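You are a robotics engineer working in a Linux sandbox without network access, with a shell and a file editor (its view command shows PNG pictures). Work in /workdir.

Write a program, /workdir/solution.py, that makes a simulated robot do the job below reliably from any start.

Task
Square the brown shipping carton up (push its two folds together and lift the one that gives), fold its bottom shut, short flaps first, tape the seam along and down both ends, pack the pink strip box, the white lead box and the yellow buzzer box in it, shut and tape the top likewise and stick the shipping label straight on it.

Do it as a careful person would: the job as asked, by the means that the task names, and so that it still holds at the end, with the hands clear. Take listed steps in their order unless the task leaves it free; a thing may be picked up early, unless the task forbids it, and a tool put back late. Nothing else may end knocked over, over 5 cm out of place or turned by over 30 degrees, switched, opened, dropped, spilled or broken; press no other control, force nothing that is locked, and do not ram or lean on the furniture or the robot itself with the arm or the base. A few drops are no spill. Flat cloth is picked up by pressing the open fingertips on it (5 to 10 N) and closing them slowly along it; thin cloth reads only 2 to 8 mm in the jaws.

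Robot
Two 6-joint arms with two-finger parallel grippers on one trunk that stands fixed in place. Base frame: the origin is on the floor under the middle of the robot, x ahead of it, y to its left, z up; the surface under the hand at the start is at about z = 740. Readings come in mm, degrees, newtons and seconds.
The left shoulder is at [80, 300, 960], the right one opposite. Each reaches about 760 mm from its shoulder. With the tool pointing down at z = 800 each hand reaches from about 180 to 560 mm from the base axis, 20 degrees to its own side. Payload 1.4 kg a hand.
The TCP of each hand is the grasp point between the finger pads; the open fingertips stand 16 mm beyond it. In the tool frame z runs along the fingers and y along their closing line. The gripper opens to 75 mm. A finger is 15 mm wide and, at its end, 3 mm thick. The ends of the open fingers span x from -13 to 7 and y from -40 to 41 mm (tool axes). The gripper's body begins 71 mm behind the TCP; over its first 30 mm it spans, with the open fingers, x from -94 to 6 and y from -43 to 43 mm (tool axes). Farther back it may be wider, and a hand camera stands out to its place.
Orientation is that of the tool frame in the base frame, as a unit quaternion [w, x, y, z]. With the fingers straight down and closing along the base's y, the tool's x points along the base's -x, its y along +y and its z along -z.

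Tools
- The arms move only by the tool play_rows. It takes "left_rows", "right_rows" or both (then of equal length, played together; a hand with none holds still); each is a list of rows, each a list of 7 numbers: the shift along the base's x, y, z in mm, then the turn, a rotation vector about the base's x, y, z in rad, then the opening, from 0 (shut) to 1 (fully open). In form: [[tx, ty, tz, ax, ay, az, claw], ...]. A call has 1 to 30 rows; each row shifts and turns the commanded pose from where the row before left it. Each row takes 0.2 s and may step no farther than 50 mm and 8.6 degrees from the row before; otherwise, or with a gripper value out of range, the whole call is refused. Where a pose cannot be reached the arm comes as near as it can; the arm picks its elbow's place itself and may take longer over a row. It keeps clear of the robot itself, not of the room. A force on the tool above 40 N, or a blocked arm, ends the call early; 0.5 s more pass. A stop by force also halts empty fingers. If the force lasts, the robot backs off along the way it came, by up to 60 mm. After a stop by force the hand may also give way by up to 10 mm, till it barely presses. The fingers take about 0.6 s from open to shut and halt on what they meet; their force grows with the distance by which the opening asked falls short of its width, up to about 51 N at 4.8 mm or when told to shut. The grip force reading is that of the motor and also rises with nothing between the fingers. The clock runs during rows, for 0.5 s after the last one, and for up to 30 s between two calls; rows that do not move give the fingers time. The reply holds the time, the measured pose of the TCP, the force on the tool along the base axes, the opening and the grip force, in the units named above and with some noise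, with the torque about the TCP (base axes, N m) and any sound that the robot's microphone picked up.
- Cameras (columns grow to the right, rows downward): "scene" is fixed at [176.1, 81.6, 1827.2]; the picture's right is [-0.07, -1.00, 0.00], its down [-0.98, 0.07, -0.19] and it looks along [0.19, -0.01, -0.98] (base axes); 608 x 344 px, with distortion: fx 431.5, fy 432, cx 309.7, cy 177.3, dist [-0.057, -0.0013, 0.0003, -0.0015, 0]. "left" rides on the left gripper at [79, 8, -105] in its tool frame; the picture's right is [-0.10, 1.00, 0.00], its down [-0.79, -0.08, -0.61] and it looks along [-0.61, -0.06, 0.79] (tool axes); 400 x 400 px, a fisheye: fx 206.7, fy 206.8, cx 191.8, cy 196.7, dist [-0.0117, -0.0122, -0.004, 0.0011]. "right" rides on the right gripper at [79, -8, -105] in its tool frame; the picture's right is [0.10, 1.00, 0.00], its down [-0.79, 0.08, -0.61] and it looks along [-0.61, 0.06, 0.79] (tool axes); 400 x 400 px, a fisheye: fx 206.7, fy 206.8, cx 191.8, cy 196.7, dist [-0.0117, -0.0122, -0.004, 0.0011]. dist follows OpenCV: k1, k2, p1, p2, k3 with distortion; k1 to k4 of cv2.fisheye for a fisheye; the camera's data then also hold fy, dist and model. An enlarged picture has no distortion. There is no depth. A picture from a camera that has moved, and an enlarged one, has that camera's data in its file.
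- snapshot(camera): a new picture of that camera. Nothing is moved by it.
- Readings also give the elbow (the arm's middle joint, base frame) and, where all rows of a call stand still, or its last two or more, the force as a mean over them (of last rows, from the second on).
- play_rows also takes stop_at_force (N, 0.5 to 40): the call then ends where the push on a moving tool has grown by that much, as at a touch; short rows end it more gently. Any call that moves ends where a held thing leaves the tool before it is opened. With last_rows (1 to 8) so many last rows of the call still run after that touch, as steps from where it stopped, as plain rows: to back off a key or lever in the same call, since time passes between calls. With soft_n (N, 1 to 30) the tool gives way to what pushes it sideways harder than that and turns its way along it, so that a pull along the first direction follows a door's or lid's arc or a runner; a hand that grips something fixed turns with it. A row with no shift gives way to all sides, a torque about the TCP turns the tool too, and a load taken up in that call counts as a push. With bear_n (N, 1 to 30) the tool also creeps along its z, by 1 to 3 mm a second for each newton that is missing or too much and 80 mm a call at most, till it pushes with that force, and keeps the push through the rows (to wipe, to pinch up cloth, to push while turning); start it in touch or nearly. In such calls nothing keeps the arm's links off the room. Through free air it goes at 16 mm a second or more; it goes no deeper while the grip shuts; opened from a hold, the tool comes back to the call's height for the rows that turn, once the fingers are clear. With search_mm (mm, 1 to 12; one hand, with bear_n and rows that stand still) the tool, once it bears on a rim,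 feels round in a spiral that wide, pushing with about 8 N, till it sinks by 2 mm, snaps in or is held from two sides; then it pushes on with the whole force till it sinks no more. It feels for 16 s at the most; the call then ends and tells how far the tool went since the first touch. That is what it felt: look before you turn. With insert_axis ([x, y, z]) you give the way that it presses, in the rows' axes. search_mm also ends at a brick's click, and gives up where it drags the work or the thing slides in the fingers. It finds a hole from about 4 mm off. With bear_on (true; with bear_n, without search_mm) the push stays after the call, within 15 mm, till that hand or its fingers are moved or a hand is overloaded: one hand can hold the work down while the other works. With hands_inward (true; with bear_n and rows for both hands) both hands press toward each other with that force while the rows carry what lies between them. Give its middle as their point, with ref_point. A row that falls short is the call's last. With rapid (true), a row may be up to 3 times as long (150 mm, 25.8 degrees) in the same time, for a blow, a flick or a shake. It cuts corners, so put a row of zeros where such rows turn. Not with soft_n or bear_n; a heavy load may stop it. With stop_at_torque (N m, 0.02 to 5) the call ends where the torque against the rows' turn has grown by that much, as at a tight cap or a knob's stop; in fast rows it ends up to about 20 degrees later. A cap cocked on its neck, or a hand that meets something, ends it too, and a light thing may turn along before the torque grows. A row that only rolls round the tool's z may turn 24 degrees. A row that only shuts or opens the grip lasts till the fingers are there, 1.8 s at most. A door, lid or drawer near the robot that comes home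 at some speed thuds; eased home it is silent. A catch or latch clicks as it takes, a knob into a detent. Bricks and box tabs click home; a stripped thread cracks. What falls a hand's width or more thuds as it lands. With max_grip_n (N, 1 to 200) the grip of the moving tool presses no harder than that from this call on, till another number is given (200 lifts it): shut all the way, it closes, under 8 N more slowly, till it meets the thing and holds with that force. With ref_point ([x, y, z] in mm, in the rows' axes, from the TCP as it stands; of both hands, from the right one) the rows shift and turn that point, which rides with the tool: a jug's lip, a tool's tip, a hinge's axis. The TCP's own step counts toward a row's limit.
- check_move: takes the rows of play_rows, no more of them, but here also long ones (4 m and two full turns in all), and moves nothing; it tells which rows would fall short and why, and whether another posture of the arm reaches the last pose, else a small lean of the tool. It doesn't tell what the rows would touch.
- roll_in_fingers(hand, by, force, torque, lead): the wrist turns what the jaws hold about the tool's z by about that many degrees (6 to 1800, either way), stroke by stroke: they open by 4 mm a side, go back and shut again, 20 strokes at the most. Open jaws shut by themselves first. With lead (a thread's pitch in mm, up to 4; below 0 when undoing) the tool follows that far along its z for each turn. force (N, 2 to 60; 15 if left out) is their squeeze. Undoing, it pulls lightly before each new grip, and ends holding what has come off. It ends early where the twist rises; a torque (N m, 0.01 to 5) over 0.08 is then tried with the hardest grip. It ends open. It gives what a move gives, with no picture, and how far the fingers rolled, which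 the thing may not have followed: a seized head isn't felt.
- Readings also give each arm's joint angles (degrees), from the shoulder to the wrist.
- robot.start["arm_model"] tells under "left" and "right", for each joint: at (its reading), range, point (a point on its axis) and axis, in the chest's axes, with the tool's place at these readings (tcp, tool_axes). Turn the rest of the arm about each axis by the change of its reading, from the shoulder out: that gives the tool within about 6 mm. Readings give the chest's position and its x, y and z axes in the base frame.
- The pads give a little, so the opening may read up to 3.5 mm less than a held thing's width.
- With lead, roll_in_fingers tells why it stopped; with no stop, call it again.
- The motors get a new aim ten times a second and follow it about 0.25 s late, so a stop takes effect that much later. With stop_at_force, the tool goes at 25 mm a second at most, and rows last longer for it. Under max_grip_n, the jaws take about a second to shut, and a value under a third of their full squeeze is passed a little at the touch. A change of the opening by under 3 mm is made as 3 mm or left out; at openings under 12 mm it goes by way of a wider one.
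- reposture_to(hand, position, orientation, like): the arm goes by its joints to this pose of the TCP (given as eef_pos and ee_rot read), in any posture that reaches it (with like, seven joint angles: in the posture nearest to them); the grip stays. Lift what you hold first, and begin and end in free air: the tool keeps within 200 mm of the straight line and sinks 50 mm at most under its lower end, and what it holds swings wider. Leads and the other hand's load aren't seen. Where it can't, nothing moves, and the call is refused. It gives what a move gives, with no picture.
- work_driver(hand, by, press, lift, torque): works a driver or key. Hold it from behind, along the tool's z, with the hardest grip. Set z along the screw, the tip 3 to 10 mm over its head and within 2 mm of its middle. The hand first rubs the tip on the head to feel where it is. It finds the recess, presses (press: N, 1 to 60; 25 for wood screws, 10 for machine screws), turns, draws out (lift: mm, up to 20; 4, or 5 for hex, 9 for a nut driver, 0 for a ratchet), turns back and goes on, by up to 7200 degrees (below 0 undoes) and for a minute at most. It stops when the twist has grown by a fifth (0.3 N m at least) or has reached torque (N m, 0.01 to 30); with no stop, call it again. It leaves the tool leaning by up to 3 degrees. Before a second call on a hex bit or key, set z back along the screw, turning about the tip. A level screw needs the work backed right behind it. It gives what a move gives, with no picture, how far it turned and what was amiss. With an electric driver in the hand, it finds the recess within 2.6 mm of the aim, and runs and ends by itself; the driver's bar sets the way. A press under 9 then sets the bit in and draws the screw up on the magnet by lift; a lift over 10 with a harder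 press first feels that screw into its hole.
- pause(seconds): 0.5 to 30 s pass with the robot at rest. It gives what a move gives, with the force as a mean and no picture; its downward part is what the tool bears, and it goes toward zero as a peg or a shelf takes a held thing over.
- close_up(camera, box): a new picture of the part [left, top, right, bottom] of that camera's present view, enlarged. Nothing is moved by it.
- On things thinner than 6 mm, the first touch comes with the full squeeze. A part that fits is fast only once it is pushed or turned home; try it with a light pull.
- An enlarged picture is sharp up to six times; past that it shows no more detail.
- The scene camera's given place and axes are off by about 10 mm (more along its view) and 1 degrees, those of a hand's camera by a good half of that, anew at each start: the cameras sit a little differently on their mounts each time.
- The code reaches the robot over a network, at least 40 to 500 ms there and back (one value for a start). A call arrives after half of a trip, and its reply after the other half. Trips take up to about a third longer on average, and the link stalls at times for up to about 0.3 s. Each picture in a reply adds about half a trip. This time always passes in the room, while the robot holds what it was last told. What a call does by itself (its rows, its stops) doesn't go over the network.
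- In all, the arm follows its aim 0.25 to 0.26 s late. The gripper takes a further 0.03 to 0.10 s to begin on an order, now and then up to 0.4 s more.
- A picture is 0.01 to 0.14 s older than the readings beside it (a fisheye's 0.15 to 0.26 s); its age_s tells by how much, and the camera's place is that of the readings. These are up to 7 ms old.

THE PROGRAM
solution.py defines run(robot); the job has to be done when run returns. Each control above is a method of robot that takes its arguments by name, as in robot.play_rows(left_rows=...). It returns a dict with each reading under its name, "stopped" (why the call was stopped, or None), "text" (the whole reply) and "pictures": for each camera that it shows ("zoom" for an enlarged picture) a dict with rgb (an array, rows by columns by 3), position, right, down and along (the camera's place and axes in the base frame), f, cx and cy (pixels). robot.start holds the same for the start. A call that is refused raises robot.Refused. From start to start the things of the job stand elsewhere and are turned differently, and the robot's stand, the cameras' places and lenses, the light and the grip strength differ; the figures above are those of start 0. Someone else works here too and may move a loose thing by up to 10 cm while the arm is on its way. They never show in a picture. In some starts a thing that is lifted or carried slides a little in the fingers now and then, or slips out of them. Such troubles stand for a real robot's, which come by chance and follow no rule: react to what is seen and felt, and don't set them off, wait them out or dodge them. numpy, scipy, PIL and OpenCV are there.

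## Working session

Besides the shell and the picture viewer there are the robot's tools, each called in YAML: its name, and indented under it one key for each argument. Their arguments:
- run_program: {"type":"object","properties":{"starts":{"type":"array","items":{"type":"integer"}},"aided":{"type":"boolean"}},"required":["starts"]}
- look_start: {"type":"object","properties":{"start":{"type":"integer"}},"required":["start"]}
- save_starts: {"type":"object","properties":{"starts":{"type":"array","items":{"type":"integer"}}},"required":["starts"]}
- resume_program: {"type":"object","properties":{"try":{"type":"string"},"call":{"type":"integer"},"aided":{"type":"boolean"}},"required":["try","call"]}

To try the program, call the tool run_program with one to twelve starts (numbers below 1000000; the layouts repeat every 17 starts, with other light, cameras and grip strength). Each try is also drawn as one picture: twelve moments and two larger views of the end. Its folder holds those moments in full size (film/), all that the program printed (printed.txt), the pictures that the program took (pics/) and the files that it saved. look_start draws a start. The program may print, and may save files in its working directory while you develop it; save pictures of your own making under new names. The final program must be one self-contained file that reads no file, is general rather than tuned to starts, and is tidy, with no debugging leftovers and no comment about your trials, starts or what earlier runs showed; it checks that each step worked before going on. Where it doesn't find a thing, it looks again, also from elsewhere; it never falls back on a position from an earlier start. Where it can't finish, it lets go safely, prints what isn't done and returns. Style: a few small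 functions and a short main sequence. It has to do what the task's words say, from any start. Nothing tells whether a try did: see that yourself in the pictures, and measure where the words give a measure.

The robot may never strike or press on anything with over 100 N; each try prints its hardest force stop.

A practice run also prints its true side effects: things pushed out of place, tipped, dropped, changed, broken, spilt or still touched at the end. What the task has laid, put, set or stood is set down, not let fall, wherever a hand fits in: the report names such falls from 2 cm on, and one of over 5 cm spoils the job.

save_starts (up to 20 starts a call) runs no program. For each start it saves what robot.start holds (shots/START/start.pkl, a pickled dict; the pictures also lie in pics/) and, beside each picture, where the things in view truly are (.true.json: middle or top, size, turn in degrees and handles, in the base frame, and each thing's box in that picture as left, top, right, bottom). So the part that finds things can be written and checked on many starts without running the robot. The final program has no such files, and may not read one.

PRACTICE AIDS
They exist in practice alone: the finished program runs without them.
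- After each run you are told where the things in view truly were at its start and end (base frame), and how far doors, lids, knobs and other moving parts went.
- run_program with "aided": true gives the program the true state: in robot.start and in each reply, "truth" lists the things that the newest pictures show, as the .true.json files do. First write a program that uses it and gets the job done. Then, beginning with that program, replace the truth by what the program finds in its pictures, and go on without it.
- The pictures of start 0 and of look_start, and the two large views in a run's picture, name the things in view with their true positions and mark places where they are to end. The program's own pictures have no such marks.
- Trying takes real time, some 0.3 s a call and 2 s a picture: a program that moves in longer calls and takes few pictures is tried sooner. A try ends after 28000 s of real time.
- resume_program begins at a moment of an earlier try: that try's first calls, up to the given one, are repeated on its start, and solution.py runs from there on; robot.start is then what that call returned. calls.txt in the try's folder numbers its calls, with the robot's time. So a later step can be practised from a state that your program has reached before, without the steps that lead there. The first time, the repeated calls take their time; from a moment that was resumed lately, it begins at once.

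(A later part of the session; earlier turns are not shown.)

```bash
cd /workdir; cat fin/fold.py
```

```text
from handle import *

BOTTOM_UP, UPRIGHT = TABLE + 178, TABLE + 103


def lip_hover(S):
    return lip_tool(S, 8, -28) @ pose((16, 0, -12))


def squaring_poses(S):
    carton = Carton(S, walls=2)
    folds, square = fold_tools(under(carton), 0, 13, (10, 14)), carton.changed(walls=87).S @ pose(-50 * X)
    return {'left': [folds['left'], lip_hover(square), lip_hover(square @ pose(-18 * X)), lip_tool(square, 22)], 'right': [folds['right'], shifted(folds['right'], -18 * X)]}


def pressing_tools(F, spots, up=0):
    """Both hands on their spots on the flat carton whose middle is F."""
    places = {hand: apply(F, spot + up * Z) for hand, spot in spots.items()}
    return {hand: natural(hand, p, np.interp(np.linalg.norm(p - arm_base(hand)), (480, 600), (5, 24))) for hand, p in places.items()}


def draw_flat(rig):
    """Press on the flat carton with both hands and draw it to where it can be squared up."""
    S, will_do = site(rig, flat_carton(seam_frame(400, -35, TABLE, 5)), squaring_poses, (0, -3, 7, -7, 14))
    goal = S @ inv(FLAT_OPENING)
    for _ in range(6):
        T, rise = flat_middle(rig.carton), 150 * np.sin(np.radians(rig.carton.angles['walls']))
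        if will_do(T @ FLAT_OPENING):
            return
        far, angle = gap(T, goal)
        step = blend(T, goal, min(1, 45 / max(angle, 1)))
        across = turn(Z, azimuth_of(step[:3, :3] @ T[0, :3]) / -2) @ Y
        outward = np.clip(295 - T[0, 3] + 95 * abs(across[0]), 0, 60)
        spots = {hand: apply(inv(T), T[:3, 3] + SIDE[hand] * 95 * across + outward * X) + 4.5 * Z for hand in SIDE}
        reach(rig, lambda S: pressing_tools(flat_middle(rig.carton), spots, 50 + rise), 0, 'walls')
        T = flat_middle(rig.carton)
        rig.move(pressing_tools(T, spots, 10))
        rig.settle(*SIDE)
        rig.move(pressing_tools(T, spots), push=dict.fromkeys(SIDE, -6 * Z), speed=15)
        note_carton(rig, flat_carton(step))
        for s in np.r_[np.linspace(0.15, 1, 3 + int(far / 50)), 1]:
            goals = pressing_tools(pose(blend(T, step, s)[:3, 3], blend(T, step, s * s)[:3, :3]), spots)
            ahead = {hand: (apply(P, TIP) - apply(rig.arms[hand].at(), TIP)) * (1, 1, 0) for hand, P in goals.items()}
            pushes = {hand: 3.5 * way / max(8, np.linalg.norm(way)) - 6 * Z for hand, way in ahead.items()}
            rig.firm({hand: [P] for hand, P in goals.items()}, pushes, dict.fromkeys(SIDE, Z), speed=60)
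        status(rig, 'drawn')  #D
        rig.relax(*SIDE)
        rig.move({hand: arm.at() for hand, arm in rig.arms.items()}, push=dict.fromkeys(SIDE, NONE))
        lift(rig, *SIDE, by=(50 + rise) * Z)
        see_carton(rig, 'walls')
    check((gap(flat_middle(rig.carton), goal) < vec(30, 12)).all(), 'the flat carton could not be drawn into place')


def span(rig):
    return np.linalg.norm(np.subtract(*(apply(arm.at(), TIP) for arm in rig.arms.values())))


def push_folds(rig, effort):
    """Stand a left finger behind one fold, push the other against it and lift that one as it gives."""
    left, right = rig.arms['left'], rig.arms['right']
    start = rig.carton.angles['walls'] * (rig.carton.angles['walls'] > 6)
    lean = choose(range(10, 26, 3), lambda a: 0.1 * a, lambda a: ease(rig, 'right', [fold_tools(under(rig.carton), 0, a, (0, out))['right'] for out in (14, -10)], solid(rig, 'carton'), 12), 14)[0]
    log('lean', lean)  #D
    reach(rig, lambda S: fold_tools(under(rig.carton), start, lean, (12, 14), 50), {'left': 0, 'right': 0.16}, 'walls')
    F, u = under(rig.carton), rig.carton.S[:3, 0]

    def push_to(angle, force):
        rig.move(fold_tools(F, angle, lean), push={'left': force * u - 5 * Z, 'right': -force * turn(F[:3, 1], -0.33 * angle) @ u}, speed=40)
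    rig.move(fold_tools(F, start, lean, (7, 11), 14), speed=70)
    rig.settle(*SIDE)
    rig.move(fold_tools(F, start, lean, (6, 10), 1.5), push={'left': -4 * Z, 'right': -1.5 * Z * (start == 0)}, speed=10)
    F = shifted(F, u * (apply(inv(F) @ left.at(), TIP)[0] + 115))
    skim = np.clip((right.at() - right.aim)[2, 3] - 0.5, -1.5, 7) * Z
    status(rig, 'down %.1f' % skim[2], ['right'])  #D
    rig.move({'right': shifted(right.aim, skim)}, push={'right': NONE}, speed=15)
    status(rig, 'skim', ['right'])  #D
    touch = fold_tools(F, start, lean, (0, -4))
    rig.move({**touch, 'right': shifted(touch['right'], skim + 1.5 * Z)}, push={'left': 3 * u - 5 * Z, 'right': -4 * u}, speed=12)
    status(rig, 'touch')  #D
    flat = span(rig)
    for angle, force in ((1, effort), (7, effort), (12, effort - 2), (18, 13), (25, 10), (45, 7), (70, 5), (86, 4)):
        if angle > start:
            push_to(angle, force)
            log('    span', angle, '%.0f' % (flat - span(rig)))  #D
        if angle == 45 and start == 0 and flat - span(rig) < 12:
            push_to(20, 3)
            push_to(4, 1)
            break
    status(rig, 'squared')  #D
    rig.move({'left': left.aim, 'right': shifted(right.aim, -3 * Z)}, push={'left': -2 * Z, 'right': -0.5 * u - 6 * Z})
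    rig.move({'left': shifted(left.aim, -45 * u)}, push={'left': -Z}, speed=50)
    status(rig, 'left off')  #D
    lift(rig, 'left', by=-15 * u + 70 * Z)
    see_carton(rig, 'walls', walls=86 if angle > 45 else 2)


def square_up(rig):
    """Square the lying carton; the right hand ends holding its walls upright."""
    for effort in (20, 24, 27, 27):
        draw_flat(rig)
        push_folds(rig, effort)
        if rig.carton.angles['walls'] > 70:
            return
        lift(rig, 'right', by=30 * rig.carton.S[:3, 0] + 50 * Z)
        see_carton(rig, 'walls')
    raise Failed('the carton did not square up')


def caught_flap(rig, hand):
    """Whether the shut jaws have the card between them; from then on its loss is noticed."""
    arm = rig.arms[hand]
    status(rig, 'flap', [hand])  #D
    arm.least_width = 1.0 * (arm.claw == 0 and 1.5 < arm.width < 6)
    return arm.least_width > 0


def stand_up(rig, goal, along, leaving={}):
    """Take the lying carton by a place along its upper flap and stand it on the goal, while the other hand may leave it."""
    left = rig.arms['left']
    reach(rig, lambda S: {'left': lip_hover(far_wall_frame(rig.carton) @ pose(along * X))}, 0.8, *(['walls'] if leaving else []))
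    check(rig.carton.angles['walls'] > 60, 'the carton has fallen flat again')
    S = far_wall_frame(rig.carton) @ pose(along * X)
    pivot = apply(S, (0, -79, -103 if rig.carton.angles['other'] else -178))

    def tilted(angle, off):
        edge = apply(S, (0, 77, 77))
        return shifted(lip_tool(S, off), apply(about(pivot, S[:3, 0], -angle), edge) - edge)
    rig.move({'left': [shifted(lip_tool(S, 10, 0), -12 * S[:3, 0]), lip_tool(S, 22)]}, speed=50)
    rig.settle('left')
    rig.move({'left': tilted(1, 11)}, {'left': 26 / 75}, speed=60)
    rig.move({'left': [tilted(8, 6), tilted(16, 2), tilted(24, 0)], **leaving}, {'left': 0}, dict.fromkeys(leaving, NONE), speed=160)
    check(caught_flap(rig, 'left'), 'the flap was not caught')
    note_carton(rig, by_far_wall(goal, **{**rig.carton.angles, **({'walls': 40} if leaving else {})}))
    if leaving:
        rig.move({'right': shifted(rig.arms['right'].aim, 90 * S[:3, 0] + 40 * S[:3, 2] - 20 * Z), 'left': shifted(left.aim, 25 * Z)})
    first, last = left.aim, hang_tool(goal @ pose(along * X))
    rig.move({'left': [shifted(blend(first, last, s), (46 * np.sin(np.pi * s) + 24 * s) * Z) for s in np.linspace(0, 1, 7)[1:]]})
    rig.settle('left')
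    rig.grip({'left': 0}, max_grip_n=3)
    rig.move({'left': last}, speed=25)
    rig.settle('left', tries=2)
    rig.grip({'left': 0}, max_grip_n=200)
    status(rig, 'stood', ['left'])  #D


def standing_site(rig):
    def poses(S):
        return {'left': [hang_tool(S @ pose(-50 * X)), flap_tool(S, 69)], 'right': [end_tool(S, 'right', (70, 81, 97), 42)]}
    return site(rig, Carton(seam_frame(385, -40, BOTTOM_UP)), poses)[0]


def erect(rig):
    """Square the flat carton and stand it on its top flaps."""
    if rig.carton.lies():
        clear_site(rig)
        square_up(rig)
        holding, u = rig.arms['right'].aim, rig.carton.S[:3, 0]
        stand_up(rig, standing_site(rig), -50, {'right': [shifted(holding, 30 * u + 40 * Z), shifted(holding, 70 * u + 50 * Z)]})
        see_carton(rig, 'walls')


def hand_over(rig):
    """The right hand takes the standing carton by its far flap, and the left one leaves it."""
    left, right = rig.arms['left'], rig.arms['right']
    reach(rig, lambda S: {'right': end_tool(far_wall_frame(rig.carton), 'right', (70, 81, 97), 42)}, 0.5, 'walls')
    S = far_wall_frame(rig.carton)
    rig.move({'right': end_tool(S, 'right', (40, 81, 46), 42)}, speed=60)
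    rig.settle('right')
    rig.move({'right': end_tool(S, 'right', (40, 77, 46), 42)}, {'right': 0}, rest=3)
    check(caught_flap(rig, 'right'), 'the carton was not handed over')
    if left.least_width:
        rig.grip({'left': 40 / 75})
        rig.move({'left': [shifted(left.aim, S[:3, :3] @ by) for by in ((-35, 0, 40), (-80, -15, 55), (-130, -40, 55))], 'right': right.aim}, push={'left': NONE, 'right': -2 * Z})
    see_carton(rig, 'walls')


def overbend(rig, angle):
    """Bend the corners of the held carton past square, so that they stay open."""
    S, walls = far_wall_frame(rig.carton), rig.carton.angles['walls']
    rig.travel('left', wall_tool(S, walls, 60, 40), 1)
    rig.move({'left': wall_tool(S, walls, 35), 'right': rig.arms['right'].aim}, push={'right': -2 * Z})
    rig.settle('left')
    rig.move({'left': [wall_tool(S, a) for a in np.linspace(walls, angle, 12)]}, push={'left': 3 * S[:3, 0]}, speed=60)
    rig.move({'left': end_tool(S, 'left', (185, -28, 10), 48)}, push={'left': NONE}, speed=70)
    note_carton(rig, by_far_wall(S, walls=88))
    rig.corners_bent = True


def carry_carton(rig, hand, goal, *loose):
    """Move the standing carton by the far flap, which is in this hand."""
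    S = far_wall_frame(rig.carton)
    held = inv(S) @ rig.arms[hand].aim
    note_carton(rig, by_far_wall(goal, **rig.carton.angles))
    rig.firm({hand: [blend(S, goal, s) @ held for s in (0.3, 0.6, 1, 1)]}, speed=60)
    rig.relax(hand)
    return see_carton(rig, *loose)


def draw_far_wall(rig):
    """Shift the held far wall till the carton is square, pressing it down so that the near one stays put."""
    square = rig.carton.changed(walls=91)
    by = (far_wall_frame(square) - far_wall_frame(rig.carton))[:3, 3]
    rig.move({'right': rig.arms['right'].aim}, push={'right': -3.5 * Z})
    rig.move({'right': shifted(rig.arms['right'].aim, by)}, speed=30)
    rig.settle('right', tries=1)
    note_carton(rig, square)
    see_carton(rig, 'walls')


def true_walls(rig):
    """Square the held carton, since a short flap jams on a long one if the walls are askew."""
    for angle in (122, 128, 132, 134):
        if gap(far_wall_frame(rig.carton), standing_site(rig))[0] > 45:
            carry_carton(rig, 'right', standing_site(rig), 'walls')
        if rig.corners_bent and rig.carton.angles['walls'] > 76:
            break
        overbend(rig, angle)
        see_carton(rig, 'walls')
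    for _ in range(2):
        if abs(rig.carton.angles['walls'] - 91) > 5:
            draw_far_wall(rig)
    check(72 < rig.carton.angles['walls'] < 100, 'the carton does not stay square')


def fold_short_flaps(rig, hands, aside=0):
    """Each hand pushes the short flap at its end in and down into the opening; tells whether they stay there."""
    reach(rig, lambda S: {hand: shifted(short_tool(far_wall_frame(rig.carton), hand, 0, aside), 12 * Z) for hand in hands}, 0, 'walls', *hands)
    S = far_wall_frame(rig.carton)
    way = {hand: [short_tool(S, hand, k, aside) for k in range(7)] for hand in hands}
    push = {hand: [S[:3, :3] @ turn(Y, SIDE[hand] * a) @ (SIDE[hand] * f, 0, 0) for f, a in ((4, 0), (5, 10), (4, 35), (3, 65), (3, 90), (3, 105))] for hand in hands}
    rig.move({hand: way[hand][0] for hand in hands})
    rig.settle(*hands)
    rig.move({hand: way[hand][1:4] for hand in hands}, push={hand: push[hand][:3] for hand in hands}, speed=22)
    short_by = max(-SIDE[hand] * apply(inv(S) @ rig.arms[hand].at(), TIP)[0] for hand in hands) - 70
    log('    short by %.0f' % short_by)  #D
    if short_by < 15:
        rig.move({hand: way[hand][4:] for hand in hands}, push={hand: push[hand][3:] for hand in hands}, speed=30)
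        status(rig, 'short', hands)  #D
    away = ((75, 0, 25), (150, 10, 70)) if short_by < 15 else ((150, 30, 60),)
    rig.move({hand: [end_tool(S, hand, p, 42) for p in away] for hand in hands}, push=dict.fromkeys(hands, NONE), speed=70)
    if short_by < 15:
        note_carton(rig, Carton(S, **{**rig.carton.angles, 'walls': 90, **dict.fromkeys(hands, 62)}))
    see_carton(rig, 'walls', *hands)
    return min(rig.carton.angles[hand] for hand in hands) > 42


def take_far_flap(rig):
    """Take the far flap with the left hand, leaning it out a little unless it is folded already."""
    for _ in range(3):
        if rig.arms['left'].least_width:
            return
        angle = rig.carton.angles['far'] if rig.carton.angles['far'] > 18 else -2
        S = reach(rig, lambda S: {'left': flap_tool(S, angle, 66, 140)}, 0.75, 'far')
        rig.move({'left': flap_tool(S, angle)}, speed=60)
        rig.settle('left')
        rig.grip({'left': 0})
        if not caught_flap(rig, 'left'):
            rig.move({'left': flap_tool(S, angle, 66, 140)}, {'left': 0.75})
    check(rig.arms['left'].least_width, 'the long flap was not caught')


def fold_held_flap(rig, hand):
    """Fold the short flap at a hand's end; it is pushed near the far corner unless the push is also to square the walls."""
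    for aside in (18, 10, 22, 2):
        if hand == 'left':
            true_walls(rig)
            aside = min(aside, np.interp(rig.carton.angles['walls'], (74, 88), (-12, 22)))
        if fold_short_flaps(rig, [hand], aside) and rig.carton.angles[hand] > 50:
            return
    check(rig.carton.angles[hand] > 42, 'a short flap did not fold')


def fold_bottom_short_flaps(rig):
    """One hand holds the carton by its far flap while the other folds the short flap at its end."""
    if rig.carton.angles['left'] < 42:
        hand_over(rig)
        fold_held_flap(rig, 'left')
    take_far_flap(rig)
    if rig.arms['right'].least_width:
        rig.grip({'right': 0.8})
        rig.move({'right': [end_tool(rig.carton.S, 'right', p[:3], 42, p[3]) for p in ((70, 77, 80, 5), (120, 68, 92, 12), (160, 45, 85, 15))]}, push={'right': NONE})
    fold_held_flap(rig, 'right')


def fold_top_short_flaps(rig):
    check(any(fold_short_flaps(rig, SIDE) for _ in range(2)), 'a short flap did not fold')


def long_flap_poses(S):
    return {'left': [flap_tool(S, 0, 70, 155), flap_tool(S, 69), flap_tool(S, 66, 62, 150)],
            'right': [bridge_tool(S, (-62, -43, 2)), near_tool(S, -14, 60)]}


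def press_short_flaps(rig, S, lean, force):
    """Press both short flaps level, while the far flap leans out so that it does not pinch them; tells whether they went down."""
    edge = turn(Y, min(rig.carton.angles['left'], 62)) @ (0, 0, 77)
    rig.move({'right': [bridge_tool(S, (x, -43, max(60, edge[2] + 16))) for x in (-25, edge[0] - 132)], 'left': flap_tool(S, lean)}, push={'right': NONE})
    rig.settle('right')
    rig.move({'right': bridge_tool(S, (-62, -43, 2))}, push={'right': -force * Z}, speed=40)
    status(rig, 'bridge', ['right'])  #D
    above = rig.arms['right'].at()[2, 3] - rig.arms['right'].aim[2, 3]
    if above < -17:
        rig.move({'right': bridge_tool(S, (-22, -43, 12))}, push={'right': NONE})
    return -17 <= above < 11


def fold_far_flap(rig):
    """Fold the far flap, which is in the left hand, while the right one keeps the short flaps down."""
    S = rig.carton.S
    goal, will_do = site(rig, Carton(seam_frame(405, -55, S[2, 3]), **rig.carton.angles), long_flap_poses, (0, -5, -10))
    if not will_do(S):
        S = carry_carton(rig, 'left', goal)
    if rig.carton.angles['far'] < 30:
        S = reach(rig, lambda S: {'right': bridge_tool(S, (20, -34, 100))}, 0)
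        check(any(press_short_flaps(rig, S, *way) for way in ((-4, 4), (-11, 7), (-16, 10))), 'the short flaps do not go down')
        rig.move({'left': [flap_tool(S, angle) for angle in (14, 27, 40)]}, push={'left': NONE}, spin=14)
        rig.move({'right': [bridge_tool(S, (-50, -44, 40)), bridge_tool(S, (20, -44, 100))]}, push={'right': NONE})
    rig.move({'left': [flap_tool(S, angle) for angle in (52, 62, 69)]}, spin=14)
    status(rig, 'far', ['left'])  #D
    note_carton(rig, rig.carton.changed(far=68, left=89, right=89))


def push_near_flap(rig):
    """Push the near flap round its crease, as hard as it needs, while the left hand holds against it."""
    left, right = rig.arms['left'], rig.arms['right']
    S = reach(rig, lambda S: {'right': shifted(near_tool(S, -14, 60), 40 * Z)}, 1, 'far', 'near')
    check(rig.carton.angles['far'] > 45, 'the far long flap did not fold')
    rig.move({'right': near_tool(S, -14, 60)})
    rig.settle('right')
    rig.move({'right': near_tool(S, 0, 60)}, speed=40)
    held, angle, force = inv(left.at()) @ S, 0, 6
    left.point = apply(held, (-20, 25, 19))
    for _ in range(14):
        across, down = force * np.cos(np.radians(angle)), force * np.sin(np.radians(angle)) + 1.5
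        rig.move({'right': near_tool(S, angle + 8, 60), 'left': left.aim}, push={'right': across * S[:3, 1] - down * Z, 'left': (2 - across) * S[:3, 1]}, speed=40)
        tip = apply(inv(left.at() @ held) @ right.at(), TIP) + 39 * Y
        reached = np.degrees(np.arctan2(tip[1] + 5, tip[2]))
        log('    near', '%.0f %.0f' % (reached, force), tip)  #D
        angle, force = max(angle, reached), np.clip(force + 0.25 * (angle + 7 - reached), 4, 12)
        if angle > 52:
            break
    rig.move({'left': left.aim, 'right': near_tool(S, 62, 52)}, push={'left': NONE, 'right': -8 * Z}, speed=40)
    left.point = TIP
    check(angle > 33, 'the near long flap did not fold')
    return see_carton(rig, 'far', near=65)


def long_flaps_beyond(rig, angle):
    return min(rig.carton.angles['near'], rig.carton.angles['far']) > angle


def fold_long_flaps(rig):
    """Fold the far flap over the short ones, push the near one after it and crease both."""
    if not long_flaps_beyond(rig, 34):
        take_far_flap(rig)
        fold_far_flap(rig)
        S = push_near_flap(rig)
        rig.move({'right': near_tool(S, 76, 46)}, push={'right': -13 * Z}, speed=30, rest=2)
        tiplog(rig, 'right', S, 'near down')  #D
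        rig.grip({'left': 16 / 75})
        rig.move({'left': [flap_tool(S, 68, 58, 112), flap_tool(S, 66, 62, 150)]}, speed=40)
        rig.move({'right': near_tool(S, 90, 42)}, push={'right': -22 * Z}, speed=30, rest=3)
        tiplog(rig, 'right', S, 'creased')  #D
        rig.move({'right': [end_tool(S, 'right', p, 34) for p in ((0, 0, 40), (40, 0, 85))]}, push={'right': NONE})
        see_carton(rig, 'far', 'near', near=46, far=46)
        check(all(34 < rig.carton.angles[flap] < 70 for flap in ('near', 'far')), 'the long flaps did not fold')


def slide_carton(rig, goal, will_do):
    """Take the standing carton between the open jaws by two opposite edges and slide it to the goal."""
    def corners(S, out=0, up=0):
        return {hand: shifted(corner_tool(S, hand, out, shy), up * Z) for hand in SIDE}

    def squeeze(S):
        return {hand: SIDE[hand] * 6 * S[:3, :3] @ unit((114, -79, 0)) for hand in SIDE}
    for _ in range(4):
        if will_do(rig.carton.S):
            return
        shy = choose((0, 0.5, 1), lambda s: 6 * s, lambda s: ease(rig, 'right', [corner_tool(S, 'right', 42, s) for S in (rig.carton.S, goal)], FIXED, 56))[0]
        log('shy', shy)  #D
        S = reach(rig, lambda S: corners(S, 42, 15), 0.75)
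        rig.move(corners(S, 16))
        rig.settle(*SIDE)
        rig.move(corners(S), push=squeeze(S), speed=30)
        way = [blend(S, goal, s) for s in np.linspace(0, 1, 7)[1:]]
        note_carton(rig, Carton(goal, **rig.carton.angles))
        rig.move({hand: [corners(G)[hand] for G in way] for hand in SIDE}, push={hand: [squeeze(G)[hand] for G in way] for hand in SIDE}, speed=60)
        rig.settle(*SIDE, within=3, tries=2)
        status(rig, 'slid')  #D
        rig.move({hand: [corners(goal, 16)[hand], corners(goal, 42, 15)[hand]] for hand in SIDE}, push=dict.fromkeys(SIDE, NONE), speed=60)
        see_carton(rig)
    check((gap(rig.carton.S, goal) < vec(35, 10)).all(), 'the carton could not be slid into place')
```

```bash
cd /workdir; cat fin/hands.py; cat fin/carton.py | head -120; ls runs/148_start143 runs/148_start143/film | head -50; cat ws.sh; cat lk.py
```

```text
from rig import *

ROLLER = vec(141.5, -50.5, 0)
SHORT_FOLD = [(150, 40, 52, 26, 15), (105, 40, 52, 26, 15), (85, 40, 50, 26, 15), (70, 38, 44, 28, 15), (60, 22, 24, 32, 8), (56, 8, -3, 38, 3), (60, 0, -27, 42, 0)]


def tool(p, z, x=None, y=None, point=TIP):
    """Tool pose with the fingertips at p and the fingers along z."""
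    R = axes(z, x=x, y=y)
    return pose(np.asarray(p, float) - R @ point, R)


def slanted(azimuth, tilt):
    """The direction that leans from straight down toward an azimuth."""
    return turn(Z, azimuth) @ turn(Y, -tilt) @ -Z


def aimed(p, azimuth, tilt, roll=0):
    fingers = slanted(azimuth, tilt)
    return tool(p, fingers, x=turn(fingers, roll) @ -Z)


def azimuth_of(v):
    return np.degrees(np.arctan2(v[1], v[0]))


def natural(hand, p, tilt):
    """The hand leaning away from its shoulder, and turned so that it keeps off the other hand."""
    azimuth = azimuth_of(p - arm_base(hand))
    return aimed(p, azimuth, tilt, 0.6 * azimuth)


def seam_frame(x, y, z, swivel=0):
    """Frame of a carton's opening: x along the seam to the right, y away from the robot."""
    return pose((x, y, z), turn(Z, swivel - 90))


def end_tool(S, hand, p, slope, lean=0):
    """A hand that reaches in from its own end of the opening S, jaws across the seam; p's x counts toward that end."""
    end = -SIDE[hand]
    R = turn(X, lean) @ axes(slanted(0, -end * slope), x=vec(end, 0, -1))
    return S @ pose(vec(*p) * (end, 1, 1) - R @ TIP, R)


def short_tool(S, hand, stage, aside=0):
    """A hand on its way to folding the short flap at its end, so much nearer to the far flap."""
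    x, y, z, slope, lean = SHORT_FOLD[stage]
    return end_tool(S, hand, (x, y + aside * y / 40, z), slope, lean)


def fold_tools(F, angle, lean, out=(0, 0), up=0):
    """Both hands on the two folds of the lying carton, whose walls stand at this angle; F lies under its lower wall."""
    astride = np.interp(angle, (45, 86), (0, 1))
    fold = vec(111 + out[1] - 7 * astride, -25, 7 + up + 5 * astride) + turn(Y, -angle) @ (150, 0, 0)
    right = tool(fold, slanted(0, -30 - angle / 8), x=-Y, point=TIP + (0, 9, 0))
    return {'left': F @ tool((-115 - out[0], -25, 2 + up), slanted(0, 35), x=-Y), 'right': F @ about(fold, right[:3, 1], -np.interp(angle, (10, 45), (lean, 10))) @ right}


def lip_tool(S, off, deep=22):
    """The left hand's jaws round the upper flap of a lying carton, coming from above and from the left."""
    along, across = turn(X, -28) @ -Z, turn(X, -28) @ Y
    return S @ pose((0, 77, 77) + along * deep + across * off, axes(along * np.cos(0.66) + X * np.sin(0.66), x=-X))


def hang_tool(S):
    """The left hand that holds the standing carton by its far flap."""
    return S @ pose((0, 77, 55), axes(slanted(0, 38), x=-X))


def wall_tool(S, angle, off=10, z=-20):
    """The left hand's far finger outside the left wall, which stands at this angle."""
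    p = vec(-110, 75, z) + turn(Z, angle) @ (-100, off, 0)
    return end_tool(S, 'left', (-p[0], p[1] - 38, z), 48)


def flap_tool(S, angle=0, height=54, out=88):
    """The left hand's fingers astride the far flap, which is folded by this angle."""
    return about(apply(S, (0, 77, 0)), S[:3, 0], angle) @ end_tool(S, 'left', (out, 77, height), 69)


def bridge_tool(S, p):
    """The right hand lying over both short flaps."""
    return S @ tool(p, slanted(194, 47), x=turn(Z, 14) @ (-1, 0, 1))


def near_tool(S, angle, height):
    """The open right hand's near fingertip on the near flap, which is folded by this angle."""
    return end_tool(S, 'right', vec(-25, -39, 0) + turn(X, -angle) @ (0, -5, height), 34)


def corner_tool(S, hand, out=0, shy=0):
    """Open jaws round an upright edge of the carton: the far left one, or the near right one, where shy keeps the hand off the robot's trunk."""
    end, swivel = -SIDE[hand], azimuth_of(S[:3, 1])
    outward = unit((end, -end, 0))
    azimuth, twist, tilt = (45 - 0.75 * swivel, 12 - 0.5 * swivel, 48) if hand == 'left' else (20 - 0.6 * swivel + 25 * shy, -8, 48 - 13 * shy)
    return S @ tool(vec(end * 114, -end * 79, -26) + outward * (out - 21), slanted(azimuth_of(-outward) + azimuth, tilt), y=-turn(Z, twist + 90) @ outward)


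def clamp_tool(K, hand, out=0):
    """Open fingertips on an end wall of the carton whose middle is K."""
    end = -SIDE[hand]
    R = turn(X, -33) @ axes((-end * np.cos(0.244), np.sin(0.244), 0), x=Y)
    return K @ pose(vec(end * (114 + out), -25, 8) - R @ TIP, R)


def gun_at(S, along, height, lean):
    """Pose of the tape gun whose roller is at this place over the seam and which runs to the left."""
    R = turn(Y, lean) @ np.column_stack([-Z, X, -Y])
    return S @ pose((along, 0, height) - R @ ROLLER, R)


def side_tool(S, p):
    """The left hand reaching onto the carton from its far side."""
    return aimed(apply(S, p), azimuth_of(S[:3, 1]) - 143, 60, -60)


def box_grip(size, off, tilt, deep=17):
    return tool((-off, 0, size[2] / 2 - deep), slanted(0, tilt), x=X)


def label_grip(azimuth, pitch, deep=14):
    return tool((deep - 57, 0, 0), slanted(azimuth, 90 - pitch), y=Z)


GRIP_TO_TAPE = tool((-42, -17, -5), slanted(0, 15), x=X, point=np.zeros(3))
from things import *

FLAPS = ('near', 'far', 'left', 'right')
FLAT_OPENING = pose((-2, -50.5, 0), turn(X, 90))


class Carton:
    """The carton as seen from the opening S that is being worked on: the angle of its walls, of each flap, and of the flaps at the other end."""

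    def __init__(self, S, **angles):
        self.S, self.angles = S, {'walls': 90.0, 'other': 0.0, **dict.fromkeys(FLAPS, 0.0), **angles}

    def lies(self):
        return abs(self.S[2, 2]) < 0.5

    def slant(self):
        """From the middle of the opening to the middle of the far wall."""
        return turn(Z, self.angles['walls']) @ (75, 0, 0) + 2 * Y

    def changed(self, x=0, y=0, yaw=0, **angles):
        """The carton slid on the table and with other angles; the near wall stays in place as the walls turn."""
        new = Carton(self.S, **{**self.angles, **angles})
        new.S = slid(self.S, (x, y, yaw)) @ pose(new.slant() - self.slant())
        return new

    def panels(self):
        """Walls and flaps, each as its middle and two half edges."""
        across = turn(Z, self.angles['walls']) @ X
        outward = np.cross(across, Z)
        sides = [(-self.slant(), 110 * X, -Y, 0), (self.slant(), 110 * X, Y, 0), (-110 * X - 2 * outward, 73 * across, -outward, 4), (110 * X + 2 * outward, 73 * across, outward, 4)]
        panels = []
        for name, (middle, half, out, sunk) in zip(FLAPS, sides):
            panels.append((middle - 50.5 * Z, half * 1.02, (50.5 - sunk) * Z))
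            for angle, end in ((self.angles[name], 1), (self.angles['other'], -1)):
                flap = 38.5 * (np.cos(np.radians(angle)) * end * Z - np.sin(np.radians(angle)) * out)
                panels.append((middle + (end * (50.5 - sunk) - 50.5) * Z + flap, half, flap))
        panels = np.array(panels) @ self.S[:3, :3].T
        panels[:, 0] += self.S[:3, 3]
        return panels

    def corners(self):
        panels = self.panels()
        return panels[:, :1] + vec((1, 1), (1, -1), (-1, -1), (-1, 1)) @ panels[:, 1:]

    def block(self):
        points = apply(inv(self.S), self.corners().reshape(-1, 3))
        return self.S @ pose((points.max(0) + points.min(0)) / 2), np.ptp(points, axis=0) / 2 + 2

    def turned_over(self):
        """The same carton, shut at this end, as seen from its other opening."""
        return Carton(self.S @ pose((0, 0, -101), turn(X, 180)), walls=180 - self.angles['walls'], other=90.0)


def flat_carton(middle):
    """The flat carton whose outline has this middle."""
    return Carton(pose((*middle[:2, 3], TABLE + 6.6), middle[:3, :3]) @ FLAT_OPENING, walls=2)


def flat_middle(carton):
    """The middle of a lying carton's outline once it is pressed flat."""
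    return carton.changed(walls=2).S @ inv(FLAT_OPENING)


def under(carton):
    """The frame on the table under the middle of a lying carton's lower wall."""
    return carton.S @ pose(-carton.slant() - (0, 2, 50.5), turn(X, -90))


def far_wall_frame(carton):
    """The opening as it will be when the walls are square and the far wall has stayed in place."""
    return carton.S @ pose(carton.slant() - 77 * Y)


def by_far_wall(S, **angles):
    """The carton whose far wall stands as that of a square carton at S does."""
    return Carton(S @ pose(77 * Y - Carton(S, **angles).slant()), **angles)
runs/148_start143:
calls.txt
ck00.pkl
ck01.pkl
ck02.pkl
ck03.pkl
film
film.png
log.txt
looks
pics
printed.txt
solution.py
trace.txt

runs/148_start143/film:
00_0s.png
01_21s.png
02_59s.png
03_84s.png
04_130s.png
05_164s.png
06_228s.png
07_288s.png
08_361s.png
09_446s.png
10_613s.png
11_705s.png
for d in runs/$1_start*; do echo -n "${d#runs/}: "; sed -n '/^== 2/,/^== 3/p' $d/log.txt | awk '/^   #.* w=/{for(i=1;i<=NF;i++){if($i~/^w=/)w=$i; if($i~/^l=/)l=$i; if($i~/^r=/)r=$i}; printf "%s%s ", substr(w,3), (substr(l,3)+0>8)?"(" l " " r ")":""} /short t.* l at/{printf "| "} /short t.* r at/{printf "R| "}' | cut -c1-260; done
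# lk.py run n1 n2 ... [cams] : montage of kept looks
import sys,glob,pickle,cv2,numpy as np
d=glob.glob('/workdir/runs/%s*'%sys.argv[1])[0]; cams=[a for a in sys.argv[2:] if a.isalpha()]; cams=cams[0] if cams else 'slr'; H=int(__import__('os').environ.get('H',300))
rows=[]
for a in sys.argv[2:]:
    if a.isalpha(): continue
    s=pickle.load(open(glob.glob(d+'/looks/%03d_*'%int(a))[0],'rb'))
    ims=[cv2.resize(v['rgb'],None,fx=H/v['rgb'].shape[0],fy=H/v['rgb'].shape[0],interpolation=cv2.INTER_AREA if H<v['rgb'].shape[0] else cv2.INTER_CUBIC) for v in s['views'] if v['camera'][0] in cams]
    if ims: im=np.ascontiguousarray(np.hstack(ims)); cv2.putText(im,a,(4,18),0,0.6,(255,255,0),2); rows.append(im)
W=1300; lines=[[]]
for r in rows:
    if sum(x.shape[1] for x in lines[-1])+r.shape[1]>W and lines[-1]: lines.append([])
    lines[-1].append(r)
lines=[np.hstack(l) for l in lines]; W=max(l.shape[1] for l in lines)
cv2.imwrite('/workdir/pics/m.png',np.vstack([np.pad(l,((0,0),(0,W-l.shape[1]),(0,0))) for l in lines])[...,::-1])
```

```bash
cd /workdir; for r in 148 147 145; do echo R$r; bash ws.sh $r; done 2>&1 | cut -c1-250
```

```text
R148
148_start143: 48 48 82 71 92 84 84 | 86(l=50 r=0) 86(l=50 r=0) 86(l=50 r=-2) R| 86(l=50 r=58) 
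148_start147: 47 46 93 93 | 87(l=59 r=0) 87(l=59 r=0) 87(l=59 r=2) R| 88(l=59 r=65) 
148_start2005: 52 50 88 87 | 86(l=56 r=0) 86(l=56 r=0) 86(l=56 r=2) R| 88(l=56 r=65) 
148_start2006: 50 47 95 93 | 87(l=61 r=0) 87(l=61 r=0) 88(l=61 r=1) R| 87(l=61 r=65) 
148_start2007: 47 47 92 95 | 90(l=62 r=0) 90(l=62 r=0) 87(l=62 r=2) R| 88(l=62 r=90) 
148_start2008: 48 47 86 83 | 84(l=44 r=0) 84(l=44 r=0) 85(l=44 r=0) 83(l=42 r=0) | 86(l=62 r=0) 86(l=62 r=0) 87(l=62 r=0) R| 87(l=62 r=59) 
148_start2010: 51 50 90 92 | 87(l=60 r=0) 87(l=60 r=0) 87(l=60 r=-1) R| 88(l=60 r=67) 
148_start3019: 51 48 85 87 81 | 87(l=38 r=0) 85(l=38 r=0) | 90(l=61 r=0) 90(l=61 r=0) 86(l=61 r=-10) R| 84(l=61 r=71) 
R147
147_start2006: 40 41 89 90 | 88(l=60 r=0) 88(l=60 r=0) 86(l=60 r=-0) R| 87(l=60 r=67) 
R145
145_start2000: 45 44 92 92 | 87(l=62 r=0) 87(l=62 r=0) 87(l=62 r=3) R| 88(l=62 r=66) 
145_start2001: 50 48 91 93 | 87(l=64 r=0) 87(l=64 r=0) 88(l=64 r=2) R| 88(l=64 r=64) 
145_start2002: 50 50 93 93 | 87(l=58 r=0) 87(l=58 r=0) 87(l=58 r=1) R| 87(l=58 r=66) 
145_start2003: 52 50 87 86 | 88(l=60 r=0) 88(l=60 r=0) 86(l=60 r=3) R| 85(l=60 r=69) 
145_start2004: 40 41 90 92 | 86(l=58 r=0) 86(l=58 r=0) 87(l=58 r=-0) R| 88(l=58 r=79) 
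145_start2005: 51 50 80 79 | 85(l=37 r=0) 85(l=37 r=0) | 84(l=43 r=0) 84(l=43 r=0) 85(l=43 r=2) R| 88(l=43 r=72) 
145_start2006: 40 41 98 79 78 | 85(l=31 r=0) 84(l=31 r=0) | 84(l=37 r=0) 85(l=37 r=0) | 85(l=44 r=0) 85(l=44 r=0) 85(l=44 r=-1) R| 88(l=44 r=79) 
145_start2007: 49 48 98 78 78 | 83(l=29 r=0) 83(l=26 r=0) | 85(l=34 r=0) 84(l=33 r=0) | 86(l=47 r=0) 86(l=47 r=0) 86(l=47 r=2) R| 87(l=47 r=77) 
145_start2008: 49 47 80 79 | 72 76 76 | 74(l=16 r=0) 76 75(l=17 r=0) | 84(l=34 r=0) 84(l=35 r=0) | 84(l=41 r=0) 84(l=41 r=2) 83(l=41 r=2) 82(l=41 r=2) 84(l=43 r=2) | 86(l=44 r=2) 86(l=44 r=2) 85(l=44 r=0) R| 88(l=44 r=87) 
145_start2009: 49 48 87 89 | 89(l=57 r=0) 89(l=57 r=0) 85(l=57 r=0) R| 86(l=57 r=64) 
145_start2010: 41 40 94 75 104 83 82 | 86(l=49 r=0) 86(l=49 r=0) 86(l=49 r=-2) R| 87(l=49 r=67) 
145_start2011: 40 40 90 90 | 86(l=62 r=0) 86(l=62 r=0) 87(l=62 r=-0) R| 88(l=62 r=76) 
```

```bash
cd /workdir; H=400 python3 lk.py 148_start143 31 36 37 sr; grep -c . runs/148_start143/calls.txt
```

```text
594
```

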